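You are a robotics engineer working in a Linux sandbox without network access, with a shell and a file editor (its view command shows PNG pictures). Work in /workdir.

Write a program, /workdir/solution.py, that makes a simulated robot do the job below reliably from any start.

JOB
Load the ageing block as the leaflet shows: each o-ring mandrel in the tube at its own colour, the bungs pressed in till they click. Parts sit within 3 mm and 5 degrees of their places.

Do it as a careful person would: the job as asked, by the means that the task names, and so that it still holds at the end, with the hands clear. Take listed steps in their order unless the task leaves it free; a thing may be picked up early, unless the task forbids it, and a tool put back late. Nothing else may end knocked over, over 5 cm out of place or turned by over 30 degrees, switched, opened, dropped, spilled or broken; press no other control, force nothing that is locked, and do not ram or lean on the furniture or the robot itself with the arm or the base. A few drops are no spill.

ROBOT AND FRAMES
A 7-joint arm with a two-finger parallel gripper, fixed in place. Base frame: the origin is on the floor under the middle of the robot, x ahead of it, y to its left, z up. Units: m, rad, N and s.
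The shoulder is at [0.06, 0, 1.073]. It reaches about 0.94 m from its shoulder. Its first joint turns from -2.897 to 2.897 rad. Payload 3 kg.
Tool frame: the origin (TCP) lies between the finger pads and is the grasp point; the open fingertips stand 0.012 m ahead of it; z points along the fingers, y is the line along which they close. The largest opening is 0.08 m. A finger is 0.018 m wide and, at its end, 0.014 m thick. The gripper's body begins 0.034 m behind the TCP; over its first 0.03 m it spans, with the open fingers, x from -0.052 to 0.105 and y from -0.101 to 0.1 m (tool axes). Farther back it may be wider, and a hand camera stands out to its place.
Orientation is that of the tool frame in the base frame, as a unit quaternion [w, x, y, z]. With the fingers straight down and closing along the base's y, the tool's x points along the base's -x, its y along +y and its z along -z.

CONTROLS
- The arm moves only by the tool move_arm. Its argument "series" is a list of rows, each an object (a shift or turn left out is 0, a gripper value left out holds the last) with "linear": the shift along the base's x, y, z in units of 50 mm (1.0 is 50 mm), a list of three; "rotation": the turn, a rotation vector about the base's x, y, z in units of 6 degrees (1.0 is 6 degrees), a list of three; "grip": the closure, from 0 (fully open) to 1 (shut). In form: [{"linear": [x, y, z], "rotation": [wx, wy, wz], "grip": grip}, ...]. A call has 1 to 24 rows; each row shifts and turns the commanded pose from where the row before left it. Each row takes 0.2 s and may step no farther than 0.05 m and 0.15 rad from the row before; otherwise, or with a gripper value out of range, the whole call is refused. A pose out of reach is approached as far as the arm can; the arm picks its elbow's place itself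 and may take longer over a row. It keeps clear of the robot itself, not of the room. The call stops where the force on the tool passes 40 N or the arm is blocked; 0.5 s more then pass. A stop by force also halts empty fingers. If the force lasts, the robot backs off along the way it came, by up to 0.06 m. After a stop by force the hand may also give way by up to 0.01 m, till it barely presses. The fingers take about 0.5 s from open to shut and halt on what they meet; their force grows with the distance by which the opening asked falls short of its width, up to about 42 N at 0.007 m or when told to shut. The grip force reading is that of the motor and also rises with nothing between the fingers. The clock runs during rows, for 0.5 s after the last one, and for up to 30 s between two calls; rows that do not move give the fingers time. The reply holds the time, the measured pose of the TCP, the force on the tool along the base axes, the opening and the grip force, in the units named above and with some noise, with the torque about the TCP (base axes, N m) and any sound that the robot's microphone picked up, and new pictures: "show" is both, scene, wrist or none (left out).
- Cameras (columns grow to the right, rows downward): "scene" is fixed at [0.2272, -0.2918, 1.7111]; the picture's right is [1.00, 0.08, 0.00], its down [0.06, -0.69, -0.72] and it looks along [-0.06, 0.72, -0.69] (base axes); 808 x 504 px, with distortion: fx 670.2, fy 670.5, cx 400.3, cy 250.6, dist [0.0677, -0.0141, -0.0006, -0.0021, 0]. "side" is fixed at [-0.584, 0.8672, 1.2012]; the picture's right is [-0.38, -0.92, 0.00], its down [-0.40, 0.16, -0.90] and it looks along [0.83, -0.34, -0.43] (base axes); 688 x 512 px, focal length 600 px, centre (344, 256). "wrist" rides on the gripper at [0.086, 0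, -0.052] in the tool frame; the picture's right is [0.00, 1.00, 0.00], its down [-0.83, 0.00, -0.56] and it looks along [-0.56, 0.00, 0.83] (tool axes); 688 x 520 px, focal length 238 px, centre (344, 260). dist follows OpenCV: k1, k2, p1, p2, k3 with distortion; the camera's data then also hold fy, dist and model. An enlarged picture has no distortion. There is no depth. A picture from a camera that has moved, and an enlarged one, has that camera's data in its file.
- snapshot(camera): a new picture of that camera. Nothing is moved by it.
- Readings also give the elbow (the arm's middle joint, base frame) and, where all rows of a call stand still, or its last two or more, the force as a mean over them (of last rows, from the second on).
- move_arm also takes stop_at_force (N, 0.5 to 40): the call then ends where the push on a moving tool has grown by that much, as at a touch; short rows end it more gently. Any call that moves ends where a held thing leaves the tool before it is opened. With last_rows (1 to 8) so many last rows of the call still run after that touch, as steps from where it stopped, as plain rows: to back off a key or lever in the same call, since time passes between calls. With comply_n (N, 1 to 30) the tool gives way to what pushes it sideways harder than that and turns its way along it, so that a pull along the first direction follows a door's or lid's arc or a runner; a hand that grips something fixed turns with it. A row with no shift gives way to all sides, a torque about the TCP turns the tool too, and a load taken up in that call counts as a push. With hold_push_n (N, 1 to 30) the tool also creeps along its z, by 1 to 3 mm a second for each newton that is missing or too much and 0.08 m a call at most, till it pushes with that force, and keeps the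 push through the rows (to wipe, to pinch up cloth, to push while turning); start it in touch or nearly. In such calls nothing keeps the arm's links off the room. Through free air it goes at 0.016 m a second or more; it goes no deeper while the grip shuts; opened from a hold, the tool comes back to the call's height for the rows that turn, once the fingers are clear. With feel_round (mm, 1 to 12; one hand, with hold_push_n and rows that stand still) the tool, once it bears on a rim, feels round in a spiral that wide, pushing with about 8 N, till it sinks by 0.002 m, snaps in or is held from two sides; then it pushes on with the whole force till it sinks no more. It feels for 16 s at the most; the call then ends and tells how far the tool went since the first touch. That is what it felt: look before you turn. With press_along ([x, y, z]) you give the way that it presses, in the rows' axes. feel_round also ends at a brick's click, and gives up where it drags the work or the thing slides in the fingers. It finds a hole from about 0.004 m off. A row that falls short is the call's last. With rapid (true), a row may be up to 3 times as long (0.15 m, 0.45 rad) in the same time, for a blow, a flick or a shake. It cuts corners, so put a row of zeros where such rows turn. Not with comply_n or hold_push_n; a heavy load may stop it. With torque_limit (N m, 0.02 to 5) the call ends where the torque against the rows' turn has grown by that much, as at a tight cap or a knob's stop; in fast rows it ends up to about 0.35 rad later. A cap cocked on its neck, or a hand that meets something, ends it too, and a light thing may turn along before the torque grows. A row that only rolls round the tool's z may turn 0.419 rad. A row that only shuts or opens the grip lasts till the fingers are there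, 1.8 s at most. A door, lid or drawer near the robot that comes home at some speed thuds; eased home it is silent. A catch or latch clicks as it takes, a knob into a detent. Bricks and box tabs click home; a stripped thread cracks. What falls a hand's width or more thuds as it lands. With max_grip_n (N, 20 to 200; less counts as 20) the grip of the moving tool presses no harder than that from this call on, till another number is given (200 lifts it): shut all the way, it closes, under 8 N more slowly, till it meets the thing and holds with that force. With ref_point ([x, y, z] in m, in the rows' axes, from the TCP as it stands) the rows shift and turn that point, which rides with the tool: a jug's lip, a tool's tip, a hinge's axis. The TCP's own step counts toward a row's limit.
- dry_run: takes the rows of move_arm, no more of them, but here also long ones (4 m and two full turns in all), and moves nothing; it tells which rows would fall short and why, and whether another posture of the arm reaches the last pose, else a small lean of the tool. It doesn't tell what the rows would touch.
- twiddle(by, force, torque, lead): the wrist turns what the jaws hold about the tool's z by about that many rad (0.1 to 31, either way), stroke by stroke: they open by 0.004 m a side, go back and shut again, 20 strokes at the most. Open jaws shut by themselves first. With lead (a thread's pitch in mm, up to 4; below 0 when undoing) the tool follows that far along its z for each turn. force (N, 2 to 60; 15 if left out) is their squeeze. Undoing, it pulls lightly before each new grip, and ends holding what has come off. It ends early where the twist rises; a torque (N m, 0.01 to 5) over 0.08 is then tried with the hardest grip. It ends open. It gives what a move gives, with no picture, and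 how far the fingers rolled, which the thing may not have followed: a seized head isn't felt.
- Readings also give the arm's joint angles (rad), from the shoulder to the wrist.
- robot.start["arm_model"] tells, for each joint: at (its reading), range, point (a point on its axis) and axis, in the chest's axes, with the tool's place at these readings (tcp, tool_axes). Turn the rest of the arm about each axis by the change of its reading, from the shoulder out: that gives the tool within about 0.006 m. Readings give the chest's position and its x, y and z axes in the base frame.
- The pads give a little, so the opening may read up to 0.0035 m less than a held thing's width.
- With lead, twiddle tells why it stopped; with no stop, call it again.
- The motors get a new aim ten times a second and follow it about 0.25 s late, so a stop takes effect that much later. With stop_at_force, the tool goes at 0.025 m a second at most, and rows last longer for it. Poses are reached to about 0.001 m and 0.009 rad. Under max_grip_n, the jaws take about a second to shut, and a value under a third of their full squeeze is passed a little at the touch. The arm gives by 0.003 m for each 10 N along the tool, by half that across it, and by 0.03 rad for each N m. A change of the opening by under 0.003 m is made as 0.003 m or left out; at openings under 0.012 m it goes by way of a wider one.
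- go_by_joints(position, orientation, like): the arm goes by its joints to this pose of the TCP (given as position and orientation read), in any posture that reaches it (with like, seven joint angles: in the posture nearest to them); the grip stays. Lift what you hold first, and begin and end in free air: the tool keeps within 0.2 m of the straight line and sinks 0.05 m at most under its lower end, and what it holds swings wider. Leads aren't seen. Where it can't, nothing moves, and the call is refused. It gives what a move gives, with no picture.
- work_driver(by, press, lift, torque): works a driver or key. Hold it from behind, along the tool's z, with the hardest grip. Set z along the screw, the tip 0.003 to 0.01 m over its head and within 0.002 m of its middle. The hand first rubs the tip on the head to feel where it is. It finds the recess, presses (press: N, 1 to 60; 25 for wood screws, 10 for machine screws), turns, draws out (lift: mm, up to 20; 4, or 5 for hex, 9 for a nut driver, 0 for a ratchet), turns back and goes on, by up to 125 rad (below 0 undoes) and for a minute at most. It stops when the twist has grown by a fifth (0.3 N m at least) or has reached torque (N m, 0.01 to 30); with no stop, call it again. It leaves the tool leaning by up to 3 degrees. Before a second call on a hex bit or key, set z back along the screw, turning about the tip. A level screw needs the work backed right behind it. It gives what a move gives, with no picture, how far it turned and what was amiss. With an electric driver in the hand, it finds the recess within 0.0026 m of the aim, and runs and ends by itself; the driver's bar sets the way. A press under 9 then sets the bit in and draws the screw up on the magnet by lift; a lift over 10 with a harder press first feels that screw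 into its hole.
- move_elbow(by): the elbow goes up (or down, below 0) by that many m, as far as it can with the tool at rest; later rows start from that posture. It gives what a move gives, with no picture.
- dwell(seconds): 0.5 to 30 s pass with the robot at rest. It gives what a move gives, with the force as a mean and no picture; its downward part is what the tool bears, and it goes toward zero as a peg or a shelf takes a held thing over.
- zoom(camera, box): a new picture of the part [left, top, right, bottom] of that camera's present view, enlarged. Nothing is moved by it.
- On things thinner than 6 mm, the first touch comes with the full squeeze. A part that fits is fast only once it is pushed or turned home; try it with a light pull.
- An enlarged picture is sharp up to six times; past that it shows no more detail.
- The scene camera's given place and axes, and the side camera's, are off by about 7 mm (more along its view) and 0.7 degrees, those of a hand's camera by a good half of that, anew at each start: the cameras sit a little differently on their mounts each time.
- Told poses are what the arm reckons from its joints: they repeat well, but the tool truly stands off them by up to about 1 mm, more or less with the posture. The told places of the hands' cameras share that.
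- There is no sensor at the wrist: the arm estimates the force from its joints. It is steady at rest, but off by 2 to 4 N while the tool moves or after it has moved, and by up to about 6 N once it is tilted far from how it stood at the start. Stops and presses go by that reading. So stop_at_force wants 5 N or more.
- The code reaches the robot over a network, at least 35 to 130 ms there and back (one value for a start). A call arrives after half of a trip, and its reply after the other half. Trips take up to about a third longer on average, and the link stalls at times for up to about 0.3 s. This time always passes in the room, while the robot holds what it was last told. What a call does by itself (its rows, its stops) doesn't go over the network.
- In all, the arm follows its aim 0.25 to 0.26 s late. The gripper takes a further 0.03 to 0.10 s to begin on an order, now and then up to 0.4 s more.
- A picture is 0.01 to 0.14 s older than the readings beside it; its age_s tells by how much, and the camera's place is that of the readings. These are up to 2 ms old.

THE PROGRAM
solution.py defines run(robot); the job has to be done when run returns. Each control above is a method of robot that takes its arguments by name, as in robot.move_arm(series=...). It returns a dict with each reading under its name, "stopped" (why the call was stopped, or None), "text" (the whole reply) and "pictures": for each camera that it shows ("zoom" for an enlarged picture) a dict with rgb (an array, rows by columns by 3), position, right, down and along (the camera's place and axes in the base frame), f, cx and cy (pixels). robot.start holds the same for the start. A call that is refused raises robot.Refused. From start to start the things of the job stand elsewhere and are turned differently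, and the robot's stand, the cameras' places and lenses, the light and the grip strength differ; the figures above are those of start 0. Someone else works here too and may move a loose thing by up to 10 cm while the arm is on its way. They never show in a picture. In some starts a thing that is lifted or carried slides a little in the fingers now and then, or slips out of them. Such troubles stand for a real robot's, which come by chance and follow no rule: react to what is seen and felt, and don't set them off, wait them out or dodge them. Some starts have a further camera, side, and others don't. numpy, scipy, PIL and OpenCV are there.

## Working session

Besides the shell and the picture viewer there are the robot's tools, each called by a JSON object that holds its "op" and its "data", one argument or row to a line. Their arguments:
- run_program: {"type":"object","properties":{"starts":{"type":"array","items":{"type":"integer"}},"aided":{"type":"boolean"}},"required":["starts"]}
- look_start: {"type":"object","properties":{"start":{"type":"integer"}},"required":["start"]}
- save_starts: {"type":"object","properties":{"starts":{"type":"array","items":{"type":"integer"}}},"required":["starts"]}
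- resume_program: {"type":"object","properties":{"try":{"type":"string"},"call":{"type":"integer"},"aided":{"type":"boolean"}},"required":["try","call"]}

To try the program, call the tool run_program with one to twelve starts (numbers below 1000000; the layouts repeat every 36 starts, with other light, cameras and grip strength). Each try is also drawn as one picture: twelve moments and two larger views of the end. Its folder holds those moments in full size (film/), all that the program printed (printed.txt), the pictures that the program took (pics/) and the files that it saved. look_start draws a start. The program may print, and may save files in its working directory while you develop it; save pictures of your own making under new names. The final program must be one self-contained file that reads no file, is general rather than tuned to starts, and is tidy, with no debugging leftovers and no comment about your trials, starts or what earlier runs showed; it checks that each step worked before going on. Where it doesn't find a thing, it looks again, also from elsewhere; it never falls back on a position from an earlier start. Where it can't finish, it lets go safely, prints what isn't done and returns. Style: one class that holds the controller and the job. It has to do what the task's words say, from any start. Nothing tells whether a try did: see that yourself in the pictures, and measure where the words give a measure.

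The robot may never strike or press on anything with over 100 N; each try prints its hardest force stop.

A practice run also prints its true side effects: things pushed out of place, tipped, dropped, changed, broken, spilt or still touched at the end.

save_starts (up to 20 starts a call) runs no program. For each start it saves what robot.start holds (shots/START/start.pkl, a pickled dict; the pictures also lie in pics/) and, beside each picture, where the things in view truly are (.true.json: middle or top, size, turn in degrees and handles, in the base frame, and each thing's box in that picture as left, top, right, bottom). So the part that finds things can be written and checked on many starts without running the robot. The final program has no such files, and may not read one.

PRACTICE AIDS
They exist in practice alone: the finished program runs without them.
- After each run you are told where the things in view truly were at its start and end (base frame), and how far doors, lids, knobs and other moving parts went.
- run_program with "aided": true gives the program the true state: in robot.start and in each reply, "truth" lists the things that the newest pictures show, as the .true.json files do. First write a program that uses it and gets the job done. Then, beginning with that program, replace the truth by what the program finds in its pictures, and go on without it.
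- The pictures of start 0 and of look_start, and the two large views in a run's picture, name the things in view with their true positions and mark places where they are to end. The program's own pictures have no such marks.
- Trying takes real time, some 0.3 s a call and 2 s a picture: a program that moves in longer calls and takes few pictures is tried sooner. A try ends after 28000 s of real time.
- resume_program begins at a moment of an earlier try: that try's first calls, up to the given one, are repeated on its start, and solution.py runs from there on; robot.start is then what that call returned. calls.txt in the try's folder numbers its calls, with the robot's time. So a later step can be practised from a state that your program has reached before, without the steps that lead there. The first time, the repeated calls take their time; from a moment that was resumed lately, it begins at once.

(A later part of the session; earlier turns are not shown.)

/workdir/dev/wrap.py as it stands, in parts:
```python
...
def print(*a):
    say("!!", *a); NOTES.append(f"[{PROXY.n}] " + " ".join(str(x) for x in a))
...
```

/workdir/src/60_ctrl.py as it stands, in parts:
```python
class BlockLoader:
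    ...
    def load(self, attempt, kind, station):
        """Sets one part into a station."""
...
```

{"op": "run_program", "data": {
  "starts": [200,212,213,214,215,216,217,218,219,220,221,222]
}}

```text
start 200: the program ran to its end; ended at 594 s after 415 calls; force stops 0; side effects: none; picture: runs/067_start200/film.png
truly, at the start (base frame, m): ageing block middle [0.183, 0.59, 0.757], turned -44.0 degrees; ageing tube middle [-0.125, 0.799, 0.772], turned 131.0 degrees; ageing tube middle [-0.065, 0.551, 0.772], turned 14.0 degrees; ageing tube middle [0.005, 0.831, 0.772], turned 171.0 degrees; ageing tube middle [0.04, 0.74, 0.772], turned -24.0 degrees; o-ring mandrel middle [0.304, 0.269, 0.762], turned 128.0 degrees; o-ring mandrel middle [0.234, 0.314, 0.762], turned -89.0 degrees; o-ring mandrel middle [0.437, 0.377, 0.762], turned 121.0 degrees; o-ring mandrel middle [0.309, 0.343, 0.762], turned -8.0 degrees; vent pipe middle [0.314, 0.474, 0.766], turned 13.0 degrees; vent pipe middle [0.324, 0.43, 0.766], turned 13.0 degrees; vent pipe middle [0.358, 0.485, 0.766], turned 13.0 degrees; vent pipe middle [0.369, 0.44, 0.766], turned 13.0 degrees; bored bung middle [0.028, 0.547, 0.742], turned -44.0 degrees; bored bung middle [0.09, 0.506, 0.742], turned 173.0 degrees; bored bung middle [0.175, 0.361, 0.742], turned 121.0 degrees
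truly, at the end (base frame, m): ageing block middle [0.183, 0.59, 0.757], turned -44.0 degrees; ageing tube middle [0.21, 0.576, 0.787], turned -84.0 degrees; ageing tube middle [0.169, 0.616, 0.787], turned 37.0 degrees; ageing tube middle [0.251, 0.536, 0.787], turned -104.0 degrees; ageing tube middle [0.129, 0.656, 0.787], turned 47.0 degrees; o-ring mandrel middle [0.129, 0.657, 0.781], turned -121.0 degrees; o-ring mandrel middle [0.169, 0.616, 0.781], turned -92.0 degrees; o-ring mandrel middle [0.209, 0.576, 0.781], turned -77.0 degrees; o-ring mandrel middle [0.251, 0.537, 0.781], turned 77.0 degrees; vent pipe middle [0.251, 0.536, 0.856], turned -12.0 degrees; vent pipe middle [0.128, 0.656, 0.856], turned 15.0 degrees; vent pipe middle [0.21, 0.576, 0.856], turned 15.0 degrees; vent pipe middle [0.169, 0.616, 0.856], turned 22.0 degrees; bored bung middle [0.169, 0.616, 0.83], turned 37.0 degrees; bored bung middle [0.21, 0.576, 0.83], turned 6.0 degrees; bored bung middle [0.129, 0.656, 0.83], turned -133.0 degrees
[2] Setback: stopped in row 2: the arm was blocked (arm near the robot's body); the commanded pose is now the measured one.
loaded 16 clicked 4 calls 415 real 1048

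start 212: the program ran to its end; ended at 830 s after 588 calls; force stops 3, the hardest at 48 N; side effects: none; picture: runs/067_start212/film.png
truly, at the start (base frame, m): ageing block middle [0.33, 0.596, 0.757], turned 166.0 degrees; ageing tube middle [0.0, 0.66, 0.772], turned -88.0 degrees; ageing tube middle [0.103, 0.556, 0.772], turned 101.0 degrees; ageing tube middle [0.089, 0.774, 0.776], turned 41.0 degrees; ageing tube middle [0.131, 0.726, 0.776], turned 41.0 degrees; o-ring mandrel middle [0.517, 0.337, 0.762], turned 141.0 degrees; o-ring mandrel middle [0.419, 0.29, 0.762], turned 129.0 degrees; o-ring mandrel middle [0.359, 0.247, 0.762], turned 172.0 degrees; o-ring mandrel middle [0.517, 0.266, 0.762], turned -164.0 degrees; vent pipe middle [0.396, 0.44, 0.766], turned 22.0 degrees; vent pipe middle [0.413, 0.397, 0.766], turned 22.0 degrees; vent pipe middle [0.438, 0.457, 0.766], turned 22.0 degrees; vent pipe middle [0.455, 0.414, 0.766], turned 22.0 degrees; bored bung middle [0.178, 0.563, 0.742], turned -46.0 degrees; bored bung middle [0.145, 0.493, 0.742], turned -157.0 degrees; bored bung middle [0.199, 0.411, 0.742], turned -110.0 degrees
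truly, at the end (base frame, m): ageing block middle [0.33, 0.597, 0.757], turned 166.0 degrees; ageing tube middle [0.301, 0.594, 0.787], turned -88.0 degrees; ageing tube middle [0.355, 0.581, 0.787], turned 130.0 degrees; ageing tube middle [0.246, 0.608, 0.787], turned 47.0 degrees; ageing tube middle [0.411, 0.568, 0.787], turned 136.0 degrees; o-ring mandrel middle [0.411, 0.568, 0.781], turned -68.0 degrees; o-ring mandrel middle [0.356, 0.582, 0.781], turned -108.0 degrees; o-ring mandrel middle [0.3, 0.594, 0.781], turned -94.0 degrees; o-ring mandrel middle [0.246, 0.608, 0.781], turned -101.0 degrees; vent pipe middle [0.411, 0.568, 0.856], turned 15.0 degrees; vent pipe middle [0.355, 0.581, 0.856], turned 42.0 degrees; vent pipe middle [0.245, 0.608, 0.856], turned 14.0 degrees; vent pipe middle [0.3, 0.594, 0.856], turned 25.0 degrees; bored bung middle [0.246, 0.608, 0.83], turned 47.0 degrees; bored bung middle [0.411, 0.568, 0.83], turned -44.0 degrees; bored bung middle [0.355, 0.581, 0.83], turned -50.0 degrees
[80] Setback: the tube slipped out of the fingers.
[363] Setback: stopped in row 10: the force on the tool passed its limit at 40 N (the readings are from after the stop); the commanded pose is now the measured one.
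[366] Setback: the bung isn't seen in its place.
[388] Setback: the bung tipped in the tube's mouth.
[415] Setback: stopped in row 2: the force on the tool passed its limit at 46 N (the readings are from after the stop); the commanded pose is now the measured one.
loaded 16 clicked 4 calls 588 real 1466

start 213: the program ran to its end; ended at 652 s after 444 calls; force stops 0; side effects: none; picture: runs/067_start213/film.png
truly, at the start (base frame, m): ageing block middle [0.349, 0.581, 0.757], turned -47.0 degrees; ageing tube middle [0.009, 0.649, 0.776], turned 50.0 degrees; ageing tube middle [0.164, 0.623, 0.772], turned -57.0 degrees; ageing tube middle [0.044, 0.81, 0.772], turned -169.0 degrees; ageing tube middle [0.199, 0.499, 0.772], turned 78.0 degrees; o-ring mandrel middle [0.484, 0.477, 0.762], turned -78.0 degrees; o-ring mandrel middle [0.465, 0.362, 0.762], turned -17.0 degrees; o-ring mandrel middle [0.543, 0.367, 0.762], turned -69.0 degrees; o-ring mandrel middle [0.45, 0.282, 0.762], turned 52.0 degrees; vent pipe middle [0.366, 0.398, 0.766], turned 44.0 degrees; vent pipe middle [0.398, 0.365, 0.766], turned 44.0 degrees; vent pipe middle [0.399, 0.43, 0.766], turned 44.0 degrees; vent pipe middle [0.431, 0.398, 0.766], turned 44.0 degrees; bored bung middle [0.221, 0.569, 0.742], turned 77.0 degrees; bored bung middle [0.237, 0.433, 0.742], turned -88.0 degrees; bored bung middle [0.127, 0.455, 0.742], turned -21.0 degrees
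truly, at the end (base frame, m): ageing block middle [0.349, 0.581, 0.757], turned -47.0 degrees; ageing tube middle [0.374, 0.566, 0.787], turned -157.0 degrees; ageing tube middle [0.298, 0.65, 0.787], turned 142.0 degrees; ageing tube middle [0.413, 0.525, 0.787], turned -72.0 degrees; ageing tube middle [0.336, 0.608, 0.787], turned -169.0 degrees; o-ring mandrel middle [0.297, 0.65, 0.781], turned 158.0 degrees; o-ring mandrel middle [0.337, 0.607, 0.781], turned 132.0 degrees; o-ring mandrel middle [0.375, 0.567, 0.781], turned 55.0 degrees; o-ring mandrel middle [0.413, 0.526, 0.781], turned 162.0 degrees; vent pipe middle [0.297, 0.65, 0.856], turned 22.0 degrees; vent pipe middle [0.336, 0.608, 0.856], turned 50.0 degrees; vent pipe middle [0.374, 0.566, 0.856], turned 13.0 degrees; vent pipe middle [0.413, 0.525, 0.856], turned 41.0 degrees; bored bung middle [0.374, 0.566, 0.83], turned -67.0 degrees; bored bung middle [0.336, 0.608, 0.83], turned 101.0 degrees; bored bung middle [0.298, 0.65, 0.83], turned -128.0 degrees

loaded 16 clicked 4 calls 444 real 1206

start 214: the program ran to its end; ended at 563 s after 411 calls; force stops 0; side effects: none; picture: runs/067_start214/film.png
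truly, at the start (base frame, m): ageing block middle [0.771, 0.306, 0.757], turned -75.0 degrees; ageing tube middle [0.516, 0.546, 0.772], turned 127.0 degrees; ageing tube middle [0.598, 0.518, 0.776], turned 0.0 degrees; ageing tube middle [0.584, 0.661, 0.772], turned -34.0 degrees; ageing tube middle [0.782, 0.49, 0.772], turned -140.0 degrees; o-ring mandrel middle [0.563, 0.181, 0.762], turned 37.0 degrees; o-ring mandrel middle [0.534, 0.034, 0.762], turned 158.0 degrees; o-ring mandrel middle [0.715, -0.022, 0.762], turned 83.0 degrees; o-ring mandrel middle [0.672, 0.067, 0.762], turned 78.0 degrees; vent pipe middle [0.724, 0.128, 0.766], turned -6.0 degrees; vent pipe middle [0.72, 0.083, 0.766], turned -6.0 degrees; vent pipe middle [0.77, 0.124, 0.766], turned -6.0 degrees; vent pipe middle [0.765, 0.078, 0.766], turned -6.0 degrees; bored bung middle [0.564, 0.346, 0.742], turned -171.0 degrees; bored bung middle [0.623, 0.382, 0.742], turned 109.0 degrees; bored bung middle [0.569, 0.249, 0.742], turned -6.0 degrees
truly, at the end (base frame, m): ageing block middle [0.771, 0.306, 0.757], turned -75.0 degrees; ageing tube middle [0.758, 0.391, 0.787], turned 8.0 degrees; ageing tube middle [0.772, 0.336, 0.787], turned -59.0 degrees; ageing tube middle [0.787, 0.281, 0.787], turned -125.0 degrees; ageing tube middle [0.801, 0.226, 0.787], turned 133.0 degrees; o-ring mandrel middle [0.757, 0.391, 0.781], turned -55.0 degrees; o-ring mandrel middle [0.772, 0.336, 0.781], turned 99.0 degrees; o-ring mandrel middle [0.787, 0.282, 0.781], turned 56.0 degrees; o-ring mandrel middle [0.801, 0.225, 0.781], turned 104.0 degrees; vent pipe middle [0.757, 0.391, 0.856], turned -15.0 degrees; vent pipe middle [0.771, 0.336, 0.856], turned 5.0 degrees; vent pipe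 middle [0.786, 0.281, 0.856], turned -25.0 degrees; vent pipe middle [0.801, 0.226, 0.856], turned 5.0 degrees; bored bung middle [0.801, 0.226, 0.83], turned 133.0 degrees; bored bung middle [0.787, 0.281, 0.83], turned -35.0 degrees; bored bung middle [0.772, 0.336, 0.83], turned -59.0 degrees

loaded 16 clicked 4 calls 411 real 1059

start 215: the program ran to its end; ended at 579 s after 406 calls; force stops 0; side effects: none; picture: runs/067_start215/film.png
truly, at the start (base frame, m): ageing block middle [0.255, 0.686, 0.757], turned -58.0 degrees; ageing tube middle [-0.045, 0.652, 0.772], turned -30.0 degrees; ageing tube middle [0.1, 0.58, 0.772], turned 97.0 degrees; ageing tube middle [0.13, 0.814, 0.772], turned -86.0 degrees; ageing tube middle [0.067, 0.728, 0.776], turned 45.0 degrees; o-ring mandrel middle [0.373, 0.572, 0.762], turned 98.0 degrees; o-ring mandrel middle [0.246, 0.534, 0.762], turned -89.0 degrees; o-ring mandrel middle [0.449, 0.564, 0.762], turned -13.0 degrees; o-ring mandrel middle [0.376, 0.322, 0.762], turned -114.0 degrees; vent pipe middle [0.282, 0.456, 0.766], turned 45.0 degrees; vent pipe middle [0.315, 0.423, 0.766], turned 45.0 degrees; vent pipe middle [0.315, 0.489, 0.766], turned 45.0 degrees; vent pipe middle [0.347, 0.456, 0.766], turned 45.0 degrees; bored bung middle [0.036, 0.555, 0.742], turned -98.0 degrees; bored bung middle [0.198, 0.584, 0.742], turned 174.0 degrees; bored bung middle [0.128, 0.469, 0.742], turned -14.0 degrees
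truly, at the end (base frame, m): ageing block middle [0.255, 0.686, 0.757], turned -58.0 degrees; ageing tube middle [0.248, 0.714, 0.787], turned -28.0 degrees; ageing tube middle [0.278, 0.666, 0.787], turned 97.0 degrees; ageing tube middle [0.307, 0.618, 0.787], turned -50.0 degrees; ageing tube middle [0.219, 0.763, 0.787], turned 129.0 degrees; o-ring mandrel middle [0.22, 0.763, 0.781], turned 156.0 degrees; o-ring mandrel middle [0.247, 0.714, 0.781], turned -98.0 degrees; o-ring mandrel middle [0.278, 0.665, 0.781], turned 40.0 degrees; o-ring mandrel middle [0.308, 0.618, 0.781], turned -66.0 degrees; vent pipe middle [0.219, 0.763, 0.856], turned -58.0 degrees; vent pipe middle [0.248, 0.714, 0.856], turned 35.0 degrees; vent pipe middle [0.277, 0.666, 0.856], turned 11.0 degrees; vent pipe middle [0.307, 0.617, 0.856], turned 35.0 degrees; bored bung middle [0.248, 0.714, 0.83], turned -28.0 degrees; bored bung middle [0.307, 0.618, 0.83], turned -50.0 degrees; bored bung middle [0.219, 0.763, 0.83], turned 129.0 degrees

loaded 16 clicked 4 calls 406 real 1054

start 216: the program ran to its end; ended at 532 s after 398 calls; force stops 0; side effects: none; picture: runs/067_start216/film.png
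truly, at the start (base frame, m): ageing block middle [0.205, 0.624, 0.757], turned -33.0 degrees; ageing tube middle [-0.149, 0.755, 0.772], turned 0.0 degrees; ageing tube middle [0.018, 0.573, 0.772], turned -115.0 degrees; ageing tube middle [0.026, 0.82, 0.776], turned 64.0 degrees; ageing tube middle [0.084, 0.793, 0.776], turned 64.0 degrees; o-ring mandrel middle [0.413, 0.41, 0.762], turned 16.0 degrees; o-ring mandrel middle [0.256, 0.331, 0.762], turned 50.0 degrees; o-ring mandrel middle [0.385, 0.359, 0.762], turned -17.0 degrees; o-ring mandrel middle [0.336, 0.336, 0.762], turned 86.0 degrees; vent pipe middle [0.274, 0.464, 0.766], turned 49.0 degrees; vent pipe middle [0.308, 0.434, 0.766], turned 49.0 degrees; vent pipe middle [0.304, 0.499, 0.766], turned 49.0 degrees; vent pipe middle [0.339, 0.469, 0.766], turned 49.0 degrees; bored bung middle [0.087, 0.56, 0.742], turned 27.0 degrees; bored bung middle [0.141, 0.424, 0.742], turned 150.0 degrees; bored bung middle [0.062, 0.617, 0.742], turned -122.0 degrees
truly, at the end (base frame, m): ageing block middle [0.205, 0.624, 0.757], turned -33.0 degrees; ageing tube middle [0.186, 0.648, 0.787], turned 72.0 degrees; ageing tube middle [0.139, 0.679, 0.787], turned -108.0 degrees; ageing tube middle [0.281, 0.585, 0.787], turned 95.0 degrees; ageing tube middle [0.233, 0.616, 0.787], turned 38.0 degrees; o-ring mandrel middle [0.139, 0.68, 0.781], turned 51.0 degrees; o-ring mandrel middle [0.187, 0.647, 0.781], turned 142.0 degrees; o-ring mandrel middle [0.233, 0.615, 0.781], turned 32.0 degrees; o-ring mandrel middle [0.282, 0.584, 0.781], turned 135.0 degrees; vent pipe middle [0.139, 0.679, 0.856], turned 25.0 degrees; vent pipe middle [0.186, 0.648, 0.856], turned 56.0 degrees; vent pipe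 middle [0.233, 0.615, 0.856], turned 25.0 degrees; vent pipe middle [0.281, 0.584, 0.856], turned 58.0 degrees; bored bung middle [0.233, 0.616, 0.83], turned 128.0 degrees; bored bung middle [0.139, 0.679, 0.83], turned -108.0 degrees; bored bung middle [0.281, 0.585, 0.83], turned 5.0 degrees

loaded 16 clicked 4 calls 398 real 997

start 217: the program ran to its end; ended at 6451 s after 9950 calls; force stops 0; side effects: none; picture: runs/067_start217/film.png
truly, at the start (base frame, m): ageing block middle [0.256, 0.603, 0.757], turned -40.0 degrees; ageing tube middle [-0.061, 0.652, 0.772], turned 7.0 degrees; ageing tube middle [0.047, 0.599, 0.772], turned 59.0 degrees; ageing tube middle [0.002, 0.779, 0.776], turned 61.0 degrees; ageing tube middle [0.094, 0.776, 0.772], turned 129.0 degrees; o-ring mandrel middle [0.41, 0.512, 0.762], turned 118.0 degrees; o-ring mandrel middle [0.179, 0.432, 0.762], turned -51.0 degrees; o-ring mandrel middle [0.452, 0.439, 0.762], turned -21.0 degrees; o-ring mandrel middle [0.292, 0.323, 0.762], turned 9.0 degrees; vent pipe middle [0.269, 0.414, 0.766], turned 44.0 degrees; vent pipe middle [0.301, 0.381, 0.766], turned 44.0 degrees; vent pipe middle [0.302, 0.446, 0.766], turned 44.0 degrees; vent pipe middle [0.334, 0.413, 0.766], turned 44.0 degrees; bored bung middle [0.174, 0.516, 0.742], turned 101.0 degrees; bored bung middle [0.129, 0.462, 0.742], turned 102.0 degrees; bored bung middle [0.242, 0.463, 0.742], turned -164.0 degrees
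truly, at the end (base frame, m): ageing block middle [0.256, 0.603, 0.757], turned -40.0 degrees; ageing tube middle [-0.061, 0.652, 0.772], turned 7.0 degrees; ageing tube middle [0.047, 0.599, 0.772], turned 59.0 degrees; ageing tube middle [0.002, 0.779, 0.776], turned 61.0 degrees; ageing tube middle [0.094, 0.776, 0.772], turned 129.0 degrees; o-ring mandrel middle [0.41, 0.512, 0.762], turned 118.0 degrees; o-ring mandrel middle [0.179, 0.432, 0.762], turned -51.0 degrees; o-ring mandrel middle [0.452, 0.439, 0.762], turned -21.0 degrees; o-ring mandrel middle [0.292, 0.323, 0.762], turned 9.0 degrees; vent pipe middle [0.269, 0.414, 0.766], turned 44.0 degrees; vent pipe middle [0.301, 0.381, 0.766], turned 44.0 degrees; vent pipe middle [0.302, 0.446, 0.766], turned 44.0 degrees; vent pipe middle [0.334, 0.413, 0.766], turned 44.0 degrees; bored bung middle [0.174, 0.516, 0.742], turned 101.0 degrees; bored bung middle [0.129, 0.462, 0.742], turned 102.0 degrees; bored bung middle [0.242, 0.463, 0.742], turned -164.0 degrees
[7388] Setback: no tube can be reached.
[7623] Setback: no tube can be reached.
[8024] Setback: no tube can be reached.
[8430] Setback: no tube can be reached.
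[8837] Setback: no tube can be reached.
[9149] Setback: no tube can be reached.
[9551] Setback: no tube can be reached.
[9948] Setback: no tube can be reached.
[9950] Not done: the red station, from its tube on.
[9950] Not done: the black station, from its tube on.
[9950] Not done: the blue station, from its tube on.
[9950] Not done: the green station, from its tube on.
loaded 0 clicked 0 calls 9950 real 10995

start 218: the program ran to its end; ended at 618 s after 445 calls; force stops 0; side effects: none; picture: runs/067_start218/film.png
truly, at the start (base frame, m): ageing block middle [0.452, 0.632, 0.757], turned -48.0 degrees; ageing tube middle [0.22, 0.646, 0.772], turned -65.0 degrees; ageing tube middle [0.182, 0.717, 0.772], turned -175.0 degrees; ageing tube middle [0.137, 0.667, 0.772], turned 31.0 degrees; ageing tube middle [0.309, 0.807, 0.776], turned 34.0 degrees; o-ring mandrel middle [0.593, 0.532, 0.762], turned 133.0 degrees; o-ring mandrel middle [0.419, 0.342, 0.762], turned -15.0 degrees; o-ring mandrel middle [0.548, 0.396, 0.762], turned 102.0 degrees; o-ring mandrel middle [0.47, 0.416, 0.762], turned 92.0 degrees; vent pipe middle [0.385, 0.489, 0.766], turned 24.0 degrees; vent pipe middle [0.404, 0.447, 0.766], turned 24.0 degrees; vent pipe middle [0.427, 0.507, 0.766], turned 24.0 degrees; vent pipe middle [0.446, 0.465, 0.766], turned 24.0 degrees; bored bung middle [0.363, 0.568, 0.742], turned -100.0 degrees; bored bung middle [0.322, 0.645, 0.742], turned 21.0 degrees; bored bung middle [0.335, 0.512, 0.742], turned -38.0 degrees
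truly, at the end (base frame, m): ageing block middle [0.452, 0.632, 0.757], turned -48.0 degrees; ageing tube middle [0.478, 0.616, 0.787], turned 17.0 degrees; ageing tube middle [0.402, 0.701, 0.787], turned -82.0 degrees; ageing tube middle [0.439, 0.66, 0.787], turned 62.0 degrees; ageing tube middle [0.516, 0.574, 0.787], turned 172.0 degrees; o-ring mandrel middle [0.401, 0.701, 0.781], turned -91.0 degrees; o-ring mandrel middle [0.44, 0.66, 0.781], turned -20.0 degrees; o-ring mandrel middle [0.479, 0.617, 0.781], turned -81.0 degrees; o-ring mandrel middle [0.517, 0.574, 0.781], turned -142.0 degrees; vent pipe middle [0.44, 0.66, 0.856], turned 12.0 degrees; vent pipe middle [0.401, 0.701, 0.856], turned 12.0 degrees; vent pipe middle [0.478, 0.616, 0.856], turned 5.0 degrees; vent pipe middle [0.516, 0.574, 0.856], turned 24.0 degrees; bored bung middle [0.516, 0.574, 0.83], turned 82.0 degrees; bored bung middle [0.439, 0.66, 0.83], turned 152.0 degrees; bored bung middle [0.478, 0.616, 0.83], turned -163.0 degrees

loaded 16 clicked 4 calls 445 real 1207

start 219: the program ran to its end; ended at 568 s after 422 calls; force stops 0; side effects: none; picture: runs/067_start219/film.png
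truly, at the start (base frame, m): ageing block middle [0.635, 0.273, 0.757], turned -42.0 degrees; ageing tube middle [0.491, 0.429, 0.772], turned -129.0 degrees; ageing tube middle [0.429, 0.437, 0.772], turned 116.0 degrees; ageing tube middle [0.421, 0.526, 0.772], turned 91.0 degrees; ageing tube middle [0.622, 0.461, 0.776], turned 4.0 degrees; o-ring mandrel middle [0.635, 0.092, 0.762], turned -174.0 degrees; o-ring mandrel middle [0.583, -0.059, 0.762], turned -2.0 degrees; o-ring mandrel middle [0.672, 0.042, 0.762], turned -160.0 degrees; o-ring mandrel middle [0.495, -0.033, 0.762], turned 11.0 degrees; vent pipe middle [0.509, 0.108, 0.766], turned -2.0 degrees; vent pipe middle [0.508, 0.062, 0.766], turned -2.0 degrees; vent pipe middle [0.555, 0.106, 0.766], turned -2.0 degrees; vent pipe middle [0.554, 0.06, 0.766], turned -2.0 degrees; bored bung middle [0.416, 0.305, 0.742], turned 2.0 degrees; bored bung middle [0.47, 0.337, 0.742], turned 9.0 degrees; bored bung middle [0.456, 0.242, 0.742], turned -175.0 degrees
truly, at the end (base frame, m): ageing block middle [0.635, 0.273, 0.757], turned -42.0 degrees; ageing tube middle [0.704, 0.222, 0.787], turned -26.0 degrees; ageing tube middle [0.661, 0.26, 0.787], turned -163.0 degrees; ageing tube middle [0.619, 0.299, 0.787], turned 63.0 degrees; ageing tube middle [0.577, 0.337, 0.787], turned 61.0 degrees; o-ring mandrel middle [0.577, 0.336, 0.781], turned -103.0 degrees; o-ring mandrel middle [0.619, 0.299, 0.781], turned 73.0 degrees; o-ring mandrel middle [0.661, 0.26, 0.781], turned -13.0 degrees; o-ring mandrel middle [0.703, 0.222, 0.781], turned 171.0 degrees; vent pipe middle [0.577, 0.337, 0.856], turned -5.0 degrees; vent pipe middle [0.619, 0.298, 0.856], turned 25.0 degrees; vent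 pipe middle [0.661, 0.26, 0.856], turned -7.0 degrees; vent pipe middle [0.703, 0.222, 0.856], turned 15.0 degrees; bored bung middle [0.577, 0.337, 0.83], turned 61.0 degrees; bored bung middle [0.704, 0.222, 0.83], turned 154.0 degrees; bored bung middle [0.619, 0.299, 0.83], turned -117.0 degrees

loaded 16 clicked 4 calls 422 real 1113

start 220: the program ran to its end; ended at 691 s after 491 calls; force stops 0; side effects: none; picture: runs/067_start220/film.png
truly, at the start (base frame, m): ageing block middle [0.249, -0.575, 0.757], turned 0.0 degrees; ageing tube middle [0.531, -0.332, 0.772], turned -25.0 degrees; ageing tube middle [0.319, -0.464, 0.772], turned -39.0 degrees; ageing tube middle [0.606, -0.483, 0.772], turned -20.0 degrees; ageing tube middle [0.411, -0.478, 0.776], turned -103.0 degrees; o-ring mandrel middle [-0.058, -0.575, 0.762], turned -33.0 degrees; o-ring mandrel middle [0.053, -0.493, 0.762], turned 78.0 degrees; o-ring mandrel middle [-0.012, -0.447, 0.762], turned -63.0 degrees; o-ring mandrel middle [-0.073, -0.434, 0.762], turned -100.0 degrees; vent pipe middle [0.183, -0.447, 0.766], turned -79.0 degrees; vent pipe middle [0.137, -0.455, 0.766], turned -79.0 degrees; vent pipe middle [0.191, -0.492, 0.766], turned -79.0 degrees; vent pipe middle [0.146, -0.5, 0.766], turned -79.0 degrees; bored bung middle [0.342, -0.358, 0.742], turned -41.0 degrees; bored bung middle [0.258, -0.369, 0.742], turned -123.0 degrees; bored bung middle [0.068, -0.312, 0.742], turned 62.0 degrees
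truly, at the end (base frame, m): ageing block middle [0.249, -0.575, 0.757], turned 0.0 degrees; ageing tube middle [0.335, -0.566, 0.787], turned 13.0 degrees; ageing tube middle [0.163, -0.566, 0.787], turned -51.0 degrees; ageing tube middle [0.22, -0.566, 0.787], turned 58.0 degrees; ageing tube middle [0.277, -0.565, 0.787], turned -32.0 degrees; o-ring mandrel middle [0.164, -0.566, 0.781], turned 15.0 degrees; o-ring mandrel middle [0.221, -0.566, 0.781], turned -167.0 degrees; o-ring mandrel middle [0.278, -0.566, 0.781], turned 47.0 degrees; o-ring mandrel middle [0.335, -0.564, 0.781], turned -16.0 degrees; vent pipe middle [0.163, -0.566, 0.856], turned -131.0 degrees; vent pipe middle [0.22, -0.566, 0.856], turned -80.0 degrees; vent pipe middle [0.277, -0.565, 0.856], turned -50.0 degrees; vent pipe middle [0.335, -0.565, 0.856], turned -139.0 degrees; bored bung middle [0.163, -0.566, 0.83], turned 39.0 degrees; bored bung middle [0.22, -0.566, 0.83], turned -32.0 degrees; bored bung middle [0.335, -0.566, 0.83], turned -167.0 degrees
[195] Setback: a tube holder isn't where it was.
[280] Setback: the bung didn't click.
loaded 16 clicked 4 calls 491 real 1275

start 221: the program ran to its end; ended at 573 s after 421 calls; force stops 0; side effects: none; picture: runs/067_start221/film.png
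truly, at the start (base frame, m): ageing block middle [0.338, 0.579, 0.757], turned -43.0 degrees; ageing tube middle [-0.056, 0.808, 0.772], turned -104.0 degrees; ageing tube middle [0.085, 0.761, 0.776], turned 51.0 degrees; ageing tube middle [0.076, 0.851, 0.776], turned 51.0 degrees; ageing tube middle [0.215, 0.731, 0.772], turned -74.0 degrees; o-ring mandrel middle [0.349, 0.392, 0.762], turned -27.0 degrees; o-ring mandrel middle [0.213, 0.422, 0.762], turned 16.0 degrees; o-ring mandrel middle [0.486, 0.352, 0.762], turned 41.0 degrees; o-ring mandrel middle [0.289, 0.34, 0.762], turned 65.0 degrees; vent pipe middle [0.444, 0.472, 0.766], turned 36.0 degrees; vent pipe middle [0.471, 0.434, 0.766], turned 36.0 degrees; vent pipe middle [0.482, 0.499, 0.766], turned 36.0 degrees; vent pipe middle [0.509, 0.461, 0.766], turned 36.0 degrees; bored bung middle [0.058, 0.5, 0.742], turned -121.0 degrees; bored bung middle [0.151, 0.602, 0.742], turned -62.0 degrees; bored bung middle [0.107, 0.441, 0.742], turned -6.0 degrees
truly, at the end (base frame, m): ageing block middle [0.338, 0.579, 0.757], turned -43.0 degrees; ageing tube middle [0.364, 0.566, 0.787], turned -9.0 degrees; ageing tube middle [0.323, 0.605, 0.787], turned 90.0 degrees; ageing tube middle [0.406, 0.527, 0.787], turned 57.0 degrees; ageing tube middle [0.281, 0.643, 0.787], turned -36.0 degrees; o-ring mandrel middle [0.28, 0.644, 0.781], turned 28.0 degrees; o-ring mandrel middle [0.323, 0.605, 0.781], turned 58.0 degrees; o-ring mandrel middle [0.364, 0.567, 0.781], turned 147.0 degrees; o-ring mandrel middle [0.406, 0.527, 0.781], turned 153.0 degrees; vent pipe middle [0.406, 0.527, 0.856], turned 95.0 degrees; vent pipe middle [0.281, 0.643, 0.856], turned 15.0 degrees; vent pipe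 middle [0.364, 0.566, 0.856], turned 41.0 degrees; vent pipe middle [0.322, 0.605, 0.856], turned 9.0 degrees; bored bung middle [0.281, 0.643, 0.83], turned -36.0 degrees; bored bung middle [0.406, 0.527, 0.83], turned 57.0 degrees; bored bung middle [0.323, 0.605, 0.83], turned 90.0 degrees

loaded 16 clicked 4 calls 421 real 1061

start 222: the program ran to its end; ended at 583 s after 425 calls; force stops 0; side effects: none; picture: runs/067_start222/film.png
truly, at the start (base frame, m): ageing block middle [0.581, 0.424, 0.757], turned 148.0 degrees; ageing tube middle [0.264, 0.487, 0.772], turned -85.0 degrees; ageing tube middle [0.215, 0.43, 0.772], turned 13.0 degrees; ageing tube middle [0.285, 0.711, 0.772], turned 167.0 degrees; ageing tube middle [0.373, 0.648, 0.776], turned 63.0 degrees; o-ring mandrel middle [0.696, 0.248, 0.762], turned 74.0 degrees; o-ring mandrel middle [0.65, 0.207, 0.762], turned 106.0 degrees; o-ring mandrel middle [0.646, 0.104, 0.762], turned 54.0 degrees; o-ring mandrel middle [0.631, 0.013, 0.762], turned -101.0 degrees; vent pipe middle [0.51, 0.19, 0.766], turned 61.0 degrees; vent pipe middle [0.55, 0.167, 0.766], turned 61.0 degrees; vent pipe middle [0.533, 0.23, 0.766], turned 61.0 degrees; vent pipe middle [0.573, 0.207, 0.766], turned 61.0 degrees; bored bung middle [0.318, 0.382, 0.742], turned -28.0 degrees; bored bung middle [0.436, 0.54, 0.742], turned -175.0 degrees; bored bung middle [0.427, 0.351, 0.742], turned -144.0 degrees
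truly, at the end (base frame, m): ageing block middle [0.581, 0.424, 0.757], turned 148.0 degrees; ageing tube middle [0.552, 0.432, 0.787], turned -108.0 degrees; ageing tube middle [0.648, 0.371, 0.787], turned 2.0 degrees; ageing tube middle [0.599, 0.401, 0.787], turned -87.0 degrees; ageing tube middle [0.503, 0.462, 0.787], turned 118.0 degrees; o-ring mandrel middle [0.648, 0.37, 0.781], turned 95.0 degrees; o-ring mandrel middle [0.6, 0.401, 0.781], turned -55.0 degrees; o-ring mandrel middle [0.551, 0.432, 0.781], turned 139.0 degrees; o-ring mandrel middle [0.503, 0.463, 0.781], turned -13.0 degrees; vent pipe middle [0.552, 0.432, 0.856], turned 95.0 degrees; vent pipe middle [0.648, 0.371, 0.856], turned 38.0 degrees; vent pipe middle [0.503, 0.463, 0.856], turned 81.0 degrees; vent pipe middle [0.599, 0.402, 0.856], turned 95.0 degrees; bored bung middle [0.599, 0.401, 0.83], turned 93.0 degrees; bored bung middle [0.503, 0.462, 0.83], turned 28.0 degrees; bored bung middle [0.648, 0.371, 0.83], turned -88.0 degrees

loaded 16 clicked 4 calls 425 real 1055
```

```bash
cd /workdir; head -30 runs/067_start217/detail.txt | cut -c1-220; grep -v "^#.* dry_run" runs/067_start217/texts.txt | sed -n 1,60p | cut -c1-330 | awk 'NR>34' | head -24
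```

```text
   elbow [-0.1 -1.4  1.1  2.   1.2  1.9  0.3] -> [-0.1 -1.4  1.1  2.   1.2  1.9  0.3]
   elbow [-0.1 -1.7  0.9  2.2  1.3  2.1 -0.9] -> [-0.1 -1.7  0.9  2.2  1.3  2.1 -0.9]
   elbow [-0.1 -1.7  0.9  2.2  1.3  2.1 -0.9] -> [-0.1 -1.7  0.9  2.2  1.3  2.1 -0.9]
   elbow [-0.1 -1.7  0.9  2.2  1.3  2.1 -0.9] -> [-0.1 -1.7  0.9  2.2  1.3  2.1 -0.9]
   elbow [-0.1 -1.7  0.9  2.2  1.3  2.1 -0.9] -> [-0.1 -1.7  0.9  2.2  1.3  2.1 -0.9]
   elbow [-0.1 -1.7  1.   2.2  1.3  2.1 -0.9] -> [-0.1 -1.7  1.   2.2  1.3  2.1 -0.9]
   elbow [-0.1 -1.5  1.1  2.1  1.3  2.  -0.8] -> [-0.1 -1.5  1.1  2.1  1.3  2.  -0.8]
   elbow [-0.1 -1.5  1.1  2.1  1.3  2.  -0.8] -> [-0.1 -1.5  1.1  2.1  1.3  2.  -0.8]
   elbow [-0.1 -1.5  1.1  2.1  1.2  1.9 -0.9] -> [-0.1 -1.5  1.1  2.1  1.2  1.9 -0.9]
   elbow [-0.1 -1.5  1.1  2.1  1.2  1.9 -0.9] -> [-0.1 -1.5  1.1  2.1  1.2  1.9 -0.9]
   elbow [-0.1 -1.5  1.1  2.1  1.2  1.9 -0.9] -> [-0.1 -1.5  1.1  2.1  1.2  1.9 -0.9]
   elbow [-0.1 -1.5  1.1  2.1  1.2  1.9 -0.9] -> [-0.1 -1.5  1.1  2.1  1.2  1.9 -0.9]
   block#25 0.98 d [-2.4 -1.2  0.9]
   block#28 0.98 d [-1.9 -1.1  0.6]
   block#31 0.98 d [-2.3 -1.2  0.5]
   block#35 0.97 d [-2.2 -1.1  0.6]
   block#38 0.98 d [-2.5 -1.2  0.7]
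   block#6 0.90 d [-0.   0.2 -0.9]
   block#9 0.90 d [-0.2  0.2 -0.7]
   block#12 0.90 d [-0.1  0.2 -0.8]
   block#16 0.90 d [-0.1  0.2 -0.8]
   block#19 0.90 d [-0.7 -0.1 -0.3]
   block#22 0.92 d [-1.4 -0.6 -0.9]
   block#22 0.92 d [-0.3 -0.2  0. ]
bench ['tube', 'pipe'] bun:0.89 bun:0.87 bun:0.87 bun:0.86 pip:0.74 red:0.73 pip:0.71 pip:0.70 gre:0.70 bla:0.65 blu:0.64 pip:0.61 tub:0.58 tub:0.55 tub:0.54 tub:0.54 call 38
!! Setback: no tube can be reached.
   elbow [-0.1 -1.5  1.1  2.1  1.2  1.9 -0.9] -> [-0.1 -1.5  1.1  2.1  1.2  1.9 -0.9]
   block#272 0.93 d [-0.  -0.1  0. ]
   tube#273 0.04 dfoot [2.6 2.5 1.1] dtop [2.6 2.6 1.1]
   not seated tube 0
#35 zoom {'camera': 'wrist', 'box': [100, 151, 235, 286]} 3.85 times; it has an f, cx and cy of its own=
#36 move_arm {'series': 20} t=34.9 | position=[0.0035, 0.4972, 1.0742] | force=[1.2, -2.1, -0.6] | grip_width=0.08 | finger_force=0.0 | joint angles=[-0.129, -1.463, 1.143, 2.105, 1.248, 1.88, -0.86] | out of reach, approached as far as the arm can=row 3 (row 3: the arm would meet the robot's body; short by 0.02 m and 0.035 rad)
#37 move_elbow {'by': 0.1} t=35.8 | position=[0.0034, 0.4972, 1.0742] | force=[1.2, -2.2, -0.5] | grip_width=0.08 | finger_force=0.0 | joint angles=[-0.129, -1.464, 1.143, 2.105, 1.248, 1.878, -0.86] | out of reach, approached as far as the arm can=row 1
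#38 zoom {'camera': 'wrist', 'box': [106, 153, 240, 288]} 3.85 times; it has an f, cx and cy of its own=
would fall short: row 1, 2, 3, 4 (row 1: the arm would meet the robot's body; short by 0.248 m and 0.052 rad; another posture of the arm reaches the last pose)
would fall short: row 1, 2, 3, 4 (row 1: the arm would meet the robot's body; short by 0.222 m and 0.122 rad; another posture of the arm reaches the last pose)
would fall short: row 1, 2, 3, 4 (row 1: the arm would meet the robot's body; short by 0.222 m and 0.035 rad; another posture of the arm reaches the last pose)
would fall short: row 1, 2, 3, 4 (row 1: the arm would meet the robot's body; short by 0.248 m and 0.209 rad; another posture of the arm reaches the last pose)
would fall short: row 1, 2, 3, 4, 5 (row 1: the arm would meet the robot's body; short by 0.248 m and 0.367 rad; another posture of the arm reaches the last pose)
would fall short: row 1, 2, 3, 4, 5 (row 1: the arm would meet the robot's body; short by 0.248 m and 0.541 rad; another posture of the arm reaches the last pose)
would fall short: row 1, 2, 3, 4, 5, 6 (row 1: the arm would meet the robot's body; short by 0.017 m and 0.052 rad; another posture of the arm reaches the last pose)
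would fall short: row 1, 2, 3, 4, 5, 6 (row 1: the arm would meet the robot's body; short by 0.045 m and 0.157 rad; another posture of the arm reaches the last pose)
would fall short: row 1, 2, 3, 4, 5, 6, 7 (row 1: the arm would meet the robot's body; short by 0.086 m and 0.349 rad; another posture of the arm reaches the last pose)
would fall short: row 1, 2, 3, 4, 5, 6, 7 (row 1: the arm would meet the robot's body; short by 0.1 m and 0.471 rad; another posture of the arm reaches the last pose)
would fall short: row 2, 3, 4, 5, 6, 7, 8 (row 2: the arm would meet the robot's body; short by 0.124 m and 0.663 rad; another posture of the arm reaches the last pose)
would fall short: row 1, 2, 3, 4 (row 1: the arm would meet the robot's body; short by 0.224 m and 0.175 rad; another posture of the arm reaches the last pose)
would fall short: row 1, 2, 3, 4 (row 1: the arm would meet the robot's body; short by 0.255 m and 0.192 rad; another posture of the arm reaches the last pose)
would fall short: row 1, 2, 3, 4 (row 1: the arm would meet the robot's body; short by 0.205 m and 0.209 rad; another posture of the arm reaches the last pose)
would fall short: row 1, 2, 3, 4 (row 1: the arm would meet the robot's body; short by 0.227 m and 0.227 rad; another posture of the arm reaches the last pose)
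would fall short: row 1, 2, 3, 4 (row 1: the arm would meet the robot's body; short by 0.34 m and 0.209 rad; another posture of the arm reaches the last pose)
would fall short: row 1, 2, 3, 4 (row 1: the arm would meet the robot's body; short by 0.226 m and 0.262 rad; another posture of the arm reaches the last pose)
would fall short: row 1, 2, 3, 4 (row 1: the arm would meet the robot's body; short by 0.203 m and 0.314 rad; another posture of the arm reaches the last pose)
would fall short: row 1, 2, 3, 4 (row 1: the arm would meet the robot's body; short by 0.34 m and 0.314 rad; another posture of the arm reaches the last pose)
would fall short: row 1, 2, 3, 4 (row 1: the arm would meet the robot's body; short by 0.227 m and 0.297 rad; another posture of the arm reaches the last pose)
```

```bash
cd /workdir && for r in 067_start217 067_start200 067_start216 067_start220; do echo $r; grep -v dry_run runs/$r/texts.txt | grep -E "move_" | head -6 | sed -E 's/\| force=[^|]*\| grip_width=[^|]*\| finger_force=[^|]*//' | cut -c1-260; done; python3 - <<'P'
import pickle,glob,numpy as np
np.set_printoptions(precision=2,suppress=True,linewidth=200)
for f in sorted(glob.glob('/workdir/shots/*/start.pkl'),key=lambda f:int(f.split('/')[-2]))[:40]:
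    s=pickle.load(open(f,'rb')); print(f.split('/')[-2],np.array(s['position']),np.array(s['joint angles']),np.array(s['elbow']))
print([ (j['range']) for j in s['arm_model']['joints']] if 'joints' in s['arm_model'] else s['arm_model'])
P
```

```text
067_start217
#1 move_arm {'series': 24} t=4.5 | position=[-0.0131, 0.5068, 1.0972] | joint angles=[-0.127, -1.4, 1.133, 2.03, 1.208, 1.878, 0.321] | out of reach, approached as far as the arm can=row 10 (row 10: the arm would meet the robot's body; short by 0.023 m and 0.0
#2 move_elbow {'by': 0.1} t=5.4 | position=[-0.0133, 0.5067, 1.0971] | joint angles=[-0.126, -1.4, 1.131, 2.032, 1.208, 1.878, 0.323] | out of reach, approached as far as the arm can=row 1
#4 move_arm {'series': 19} t=8.9 | position=[-0.0272, 0.4277, 1.0973] | joint angles=[-0.082, -1.723, 0.942, 2.243, 1.281, 2.149, -0.942] | out of reach, approached as far as the arm can=row 13 (row 13: the arm would meet the robot's body; short by 0.004 m and
#5 move_elbow {'by': 0.1} t=9.9 | position=[-0.0271, 0.4278, 1.0973] | joint angles=[-0.082, -1.723, 0.942, 2.241, 1.279, 2.149, -0.939] | out of reach, approached as far as the arm can=row 1
#7 move_arm {'series': 15} t=11.2 | position=[-0.0271, 0.4278, 1.0973] | joint angles=[-0.082, -1.723, 0.942, 2.241, 1.279, 2.149, -0.939] | out of reach, approached as far as the arm can=row 3 (row 3: the arm would meet the robot's body; short by 0.032 m and 
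#8 move_elbow {'by': 0.1} t=12.2 | position=[-0.0271, 0.4278, 1.0973] | joint angles=[-0.082, -1.723, 0.942, 2.241, 1.279, 2.149, -0.939] | out of reach, approached as far as the arm can=row 1
067_start200
#1 move_arm {'series': 19} stopped=stopped in row 2: the arm was blocked (arm near the robot's body); the commanded pose is now the measured one | t=1.8 | position=[-0.1825, 0.4496, 1.0246] | joint angles=[1.951, -0.056, 0.113, 2.262, 0.007, 0.935, 2.059] | st
#2 move_arm {'series': 6, 'stop_at_force': 8} t=4.4 | position=[-0.2061, 0.494, 1.0243] | joint angles=[1.941, 0.089, 0.126, 2.084, -0.014, 0.97, 2.075] | stops so far=1
#3 move_arm {'series': 19} t=9.4 | position=[0.1823, 0.5875, 1.04] | force=[0.0, -0.7, 0.4] | mean force=[0.53, -0.77, 0.47] | grip_width=0.0801 | finger_force=0.1 | joint angles=[1.487, 0.185, -0.129, 1.913, 0.026, 1.047, -0.019] | stops so far=1
#5 move_arm {'series': 19} t=14.2 | position=[0.3646, 0.2592, 1.0401] | force=[-1.4, -0.5, -0.5] | mean force=[-1.28, -0.68, -0.48] | grip_width=0.0801 | finger_force=0.1 | joint angles=[1.141, -0.454, -0.421, 2.581, -0.218, 0.988, 0.173] | stops so far=1
#6 move_elbow {'by': 0.1} t=15.5 | position=[0.3646, 0.2593, 1.0399] | joint angles=[0.794, -0.417, -0.086, 2.585, -0.042, 0.969, 0.033] | out of reach, approached as far as the arm can=row 1 | stops so far=1
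#8 move_arm {'series': 14} t=19.1 | position=[0.1403, 0.3917, 1.0403] | force=[1.7, -2.1, -0.6] | mean force=[1.46, -2.02, -0.66] | grip_width=0.0801 | finger_force=0.1 | joint angles=[1.145, -0.426, 0.216, 2.585, 0.105, 0.974, -0.079] | stops so far=1
067_start216
#1 move_arm {'series': 22} t=5.8 | position=[0.2278, 0.6183, 1.0399] | force=[0.4, 0.6, -1.1] | mean force=[0.48, 0.51, -1.0] | grip_width=0.08 | finger_force=0.0 | joint angles=[0.967, 0.325, 0.38, 1.744, -0.134, 1.096, 0.091]
#2 move_elbow {'by': 0.1} t=6.6 | position=[0.2279, 0.6183, 1.0399] | joint angles=[0.967, 0.325, 0.38, 1.744, -0.134, 1.096, 0.091] | out of reach, approached as far as the arm can=row 1
#4 move_arm {'series': 17} t=10.9 | position=[0.3549, 0.3213, 1.0397] | force=[-0.2, 0.8, -1.4] | mean force=[-0.24, 0.71, -1.3] | grip_width=0.08 | finger_force=0.1 | joint angles=[0.716, -0.297, 0.108, 2.475, 0.042, 0.965, -0.04]
#6 move_arm {'series': 13} t=14.2 | position=[0.1551, 0.4267, 1.0402] | force=[1.0, 0.1, -1.6] | mean force=[0.85, 0.0, -1.49] | grip_width=0.08 | finger_force=0.1 | joint angles=[0.979, -0.316, 0.36, 2.475, 0.136, 0.965, -0.105]
#7 move_elbow {'by': 0.1} t=15.0 | position=[0.1552, 0.4267, 1.0401] | joint angles=[0.979, -0.316, 0.36, 2.475, 0.136, 0.965, -0.105] | out of reach, approached as far as the arm can=row 1
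#9 move_arm {'series': 13} t=18.2 | position=[-0.0706, 0.417, 1.0408] | force=[2.7, 1.6, -1.5] | mean force=[2.67, 1.49, -1.62] | grip_width=0.08 | finger_force=0.1 | joint angles=[1.307, -0.347, 0.548, 2.471, 0.211, 0.981, -0.166]
067_start220
#1 move_arm {'series': 20} t=5.8 | position=[0.2478, -0.5711, 1.04] | force=[0.1, 0.2, 0.1] | mean force=[0.13, 0.41, 0.4] | grip_width=0.0801 | finger_force=0.0 | joint angles=[-1.611, 0.199, 0.379, 1.911, -0.084, 1.047, 0.059]
#3 move_arm {'series': 17} t=10.1 | position=[-0.0217, -0.3991, 1.0397] | force=[1.1, 1.6, -0.8] | mean force=[1.23, 2.03, -0.57] | grip_width=0.0801 | finger_force=0.1 | joint angles=[-1.874, -0.391, 0.098, 2.562, 0.047, 0.969, -0.038]
#5 move_arm {'series': 13} t=13.3 | position=[0.1892, -0.3869, 1.0406] | force=[-0.6, 0.5, 0.1] | mean force=[-0.18, 0.33, 0.07] | grip_width=0.0801 | finger_force=0.1 | joint angles=[-1.59, -0.412, 0.332, 2.56, 0.15, 0.977, -0.117]
#7 move_arm {'series': 13} t=16.6 | position=[0.365, -0.27, 1.0403] | force=[1.9, -0.6, -0.9] | mean force=[1.84, -0.52, -0.77] | grip_width=0.0801 | finger_force=0.0 | joint angles=[-1.267, -0.452, 0.524, 2.557, 0.265, 0.995, -0.213]
#8 move_elbow {'by': 0.1} t=17.7 | position=[0.3652, -0.2702, 1.0398] | joint angles=[-1.063, -0.412, 0.326, 2.562, 0.159, 0.976, -0.127] | out of reach, approached as far as the arm can=row 1
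#10 move_arm {'series': 13} t=21.0 | position=[0.4898, -0.471, 1.04] | force=[0.9, 0.5, -1.4] | mean force=[0.83, 0.48, -1.07] | grip_width=0.0801 | finger_force=0.1 | joint angles=[-1.089, 0.304, 0.286, 1.759, -0.094, 1.089, 0.056]
0 [-0.09  0.48  1.08] [ 0.82 -0.28  0.99  2.21  0.26  1.1   1.68] [-0.02  0.01  1.39]
1 [-0.08  0.5   1.05] [ 1.1  -0.08  0.73  2.18  0.06  1.02  1.8 ] [0.03 0.06 1.39]
2 [-0.08  0.48  1.09] [ 0.97 -0.22  0.83  2.19  0.18  1.11  1.71] [0.   0.02 1.39]
3 [0.52 0.01 0.99] [ 0.01 -0.14  0.01  2.46 -0.    0.82  0.02] [0.1 0.  1.4]
4 [ 0.26 -0.3   1.01] [-0.98 -0.5  -0.01  2.74 -0.    0.9  -0.99] [0.02 0.07 1.39]
5 [0.07 0.38 1.07] [ 1.27 -0.53  0.25  2.59  0.14  1.07  1.42] [ 0.01 -0.08  1.39]
6 [0.49 0.27 1.  ] [ 0.56 -0.04  0.    2.31  0.    0.87  0.56] [0.12 0.04 1.39]
7 [0.29 0.39 1.02] [ 1.03 -0.23  0.01  2.45  0.    0.92  1.04] [0.06 0.01 1.4 ]
8 [0.46 0.06 1.  ] [ 0.14 -0.33  0.01  2.63  0.    0.84  0.15] [ 0.04 -0.    1.4 ]
9 [0.49 0.06 1.03] [ 0.15 -0.3   0.    2.5   0.    0.94  0.15] [ 0.04 -0.    1.4 ]
10 [0.36 0.43 1.02] [ 0.95 -0.01  0.    2.23  0.    0.92  0.95] [0.11 0.06 1.39]
11 [0.33 0.46 1.08] [ 1.01 -0.07  0.03  2.12  0.    1.09  1.04] [0.09 0.05 1.39]
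12 [0.21 0.39 1.  ] [ 1.18 -0.3   0.02  2.6   0.01  0.84  1.2 ] [ 0.05 -0.01  1.4 ]
13 [ 0.19 -0.37  1.05] [-1.21 -0.45 -0.02  2.6  -0.01  1.   -1.23] [0.04 0.06 1.39]
14 [-0.14  0.45  1.06] [ 1.51 -0.15  0.47  2.26  0.08  1.02  1.93] [0.02 0.03 1.4 ]
15 [0.29 0.43 1.  ] [ 1.08 -0.09  0.01  2.38  0.    0.85  1.09] [0.09 0.05 1.39]
16 [0.3  0.48 1.1 ] [ 1.07 -0.07  0.04  2.09  0.01  1.12  1.1 ] [0.09 0.05 1.39]
17 [ 0.41 -0.05  1.03] [-0.13 -0.55 -0.01  2.72 -0.01  0.97 -0.13] [-0.03  0.01  1.39]
18 [0.39 0.29 0.99] [ 0.72 -0.22  0.01  2.53  0.    0.83  0.73] [0.07 0.01 1.4 ]
19 [0.42 0.29 1.  ] [ 0.67 -0.17  0.    2.46  0.    0.85  0.68] [0.08 0.02 1.4 ]
{'at': [0.673, -0.16668, 0.00209, 2.45725, 0.00087, 0.84893, 0.67527], 'range': [[-2.86234, 2.86234], [-1.72788, 1.72788], [-2.86234, 2.86234], [0.10472, 3.03687], [-2.86234, 2.86234], [-0.57596, 3.12414], [-3.64774, 2.07694]], 'point': [[0.06, 0.0, 0.0], [0.06, 0.0, 0.0], [0.019, -0.0327, 0.3116], [0.0825, 0.0182, 0.3253], [0.3504, 0.2326, 0.1342], [0.3504, 0.2326, 0.1342], [0.4193, 0.2877, 0.0274]], 'axis': [[0.0, 0.0, 1.0], [-0.6234, 0.7819, 0.0], [-0.1297, -0.1034, 0.9861], [-0.6249, 0.7807, -0.0003], [0.5872, 0.4698, -0.6592], [-0.6245, 0.7811, 0.0004], [0.0014, 0.0016, -1.0]], 'slides': [False, False, False, False, False, False, False], 'tcp': [0.4195, 0.2879, -0.0726], 'tool_axes': [[-1.0, 0.0009, -0.0014], [0.0009, 1.0, 0.0016], [0.0014, 0.0016, -1.0]]}
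```

{"op": "save_starts", "data": {
  "starts": [217,200]
}}

```text
shots/217: start.pkl, pics/000_scene.true.json, pics/000_wrist.true.json, pics/000_side.true.json
shots/200: start.pkl, pics/000_scene.true.json, pics/000_wrist.true.json, pics/000_side.true.json
```

```bash
cd /workdir && python3 - <<'P'
import pickle,glob,numpy as np,re
np.set_printoptions(precision=2,suppress=True,linewidth=200)
for n in (217,200):
    s=pickle.load(open(f'shots/{n}/start.pkl','rb')); print(n,np.array(s['position']),np.array(s['joint angles']),np.array(s['elbow']))
# posture statistics over dev runs
rows=[]
for d in sorted(glob.glob('runs/0[4-6]*_start*/texts.txt')):
    J=[eval(m) for m in re.findall(r'joint angles=(\[[^\]]*\])',open(d).read())]
    if len(J)<150: continue
    J=np.array(J); out=np.abs(np.sin(J[:,1])*np.sin(J[:,2]))
    short=len(re.findall(r"meet the robot's body",open(d).read()))
    rows.append((out.max(),out[0],out.argmax(),short,d.split('/')[1]))
for r in sorted(rows)[::-1][:14]: print(*[round(x,2) if isinstance(x,float) else x for x in r])
print(len(rows),np.percentile([r[0] for r in rows],[10,50,90]))
P
```

```text
217 [-0.15  0.37  1.1 ] [ 0.95 -0.72  0.96  2.36  0.59  1.3   1.59] [-0.1  -0.1   1.34]
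200 [-0.18  0.45  1.02] [ 1.96 -0.06  0.11  2.26  0.01  0.94  2.06] [0.03 0.06 1.39]
0.95 0.89 2219 13699 067_start217
0.86 0.07 147 0 041_start153
0.76 0.06 278 0 067_start212
0.75 0.02 188 0 061_start207
0.74 0.06 191 0 040_start171
0.63 0.02 224 0 061_start204
0.6 0.11 83 0 054_start31
0.6 0.0 56 0 067_start214
0.57 0.01 170 0 058_start197
0.54 0.01 63 0 066_start206
0.52 0.14 219 0 067_start213
0.52 0.03 181 0 041_start170
0.5 0.14 130 0 067_start215
0.48 0.12 199 0 043_start181
75 [0.26 0.36 0.59]
```

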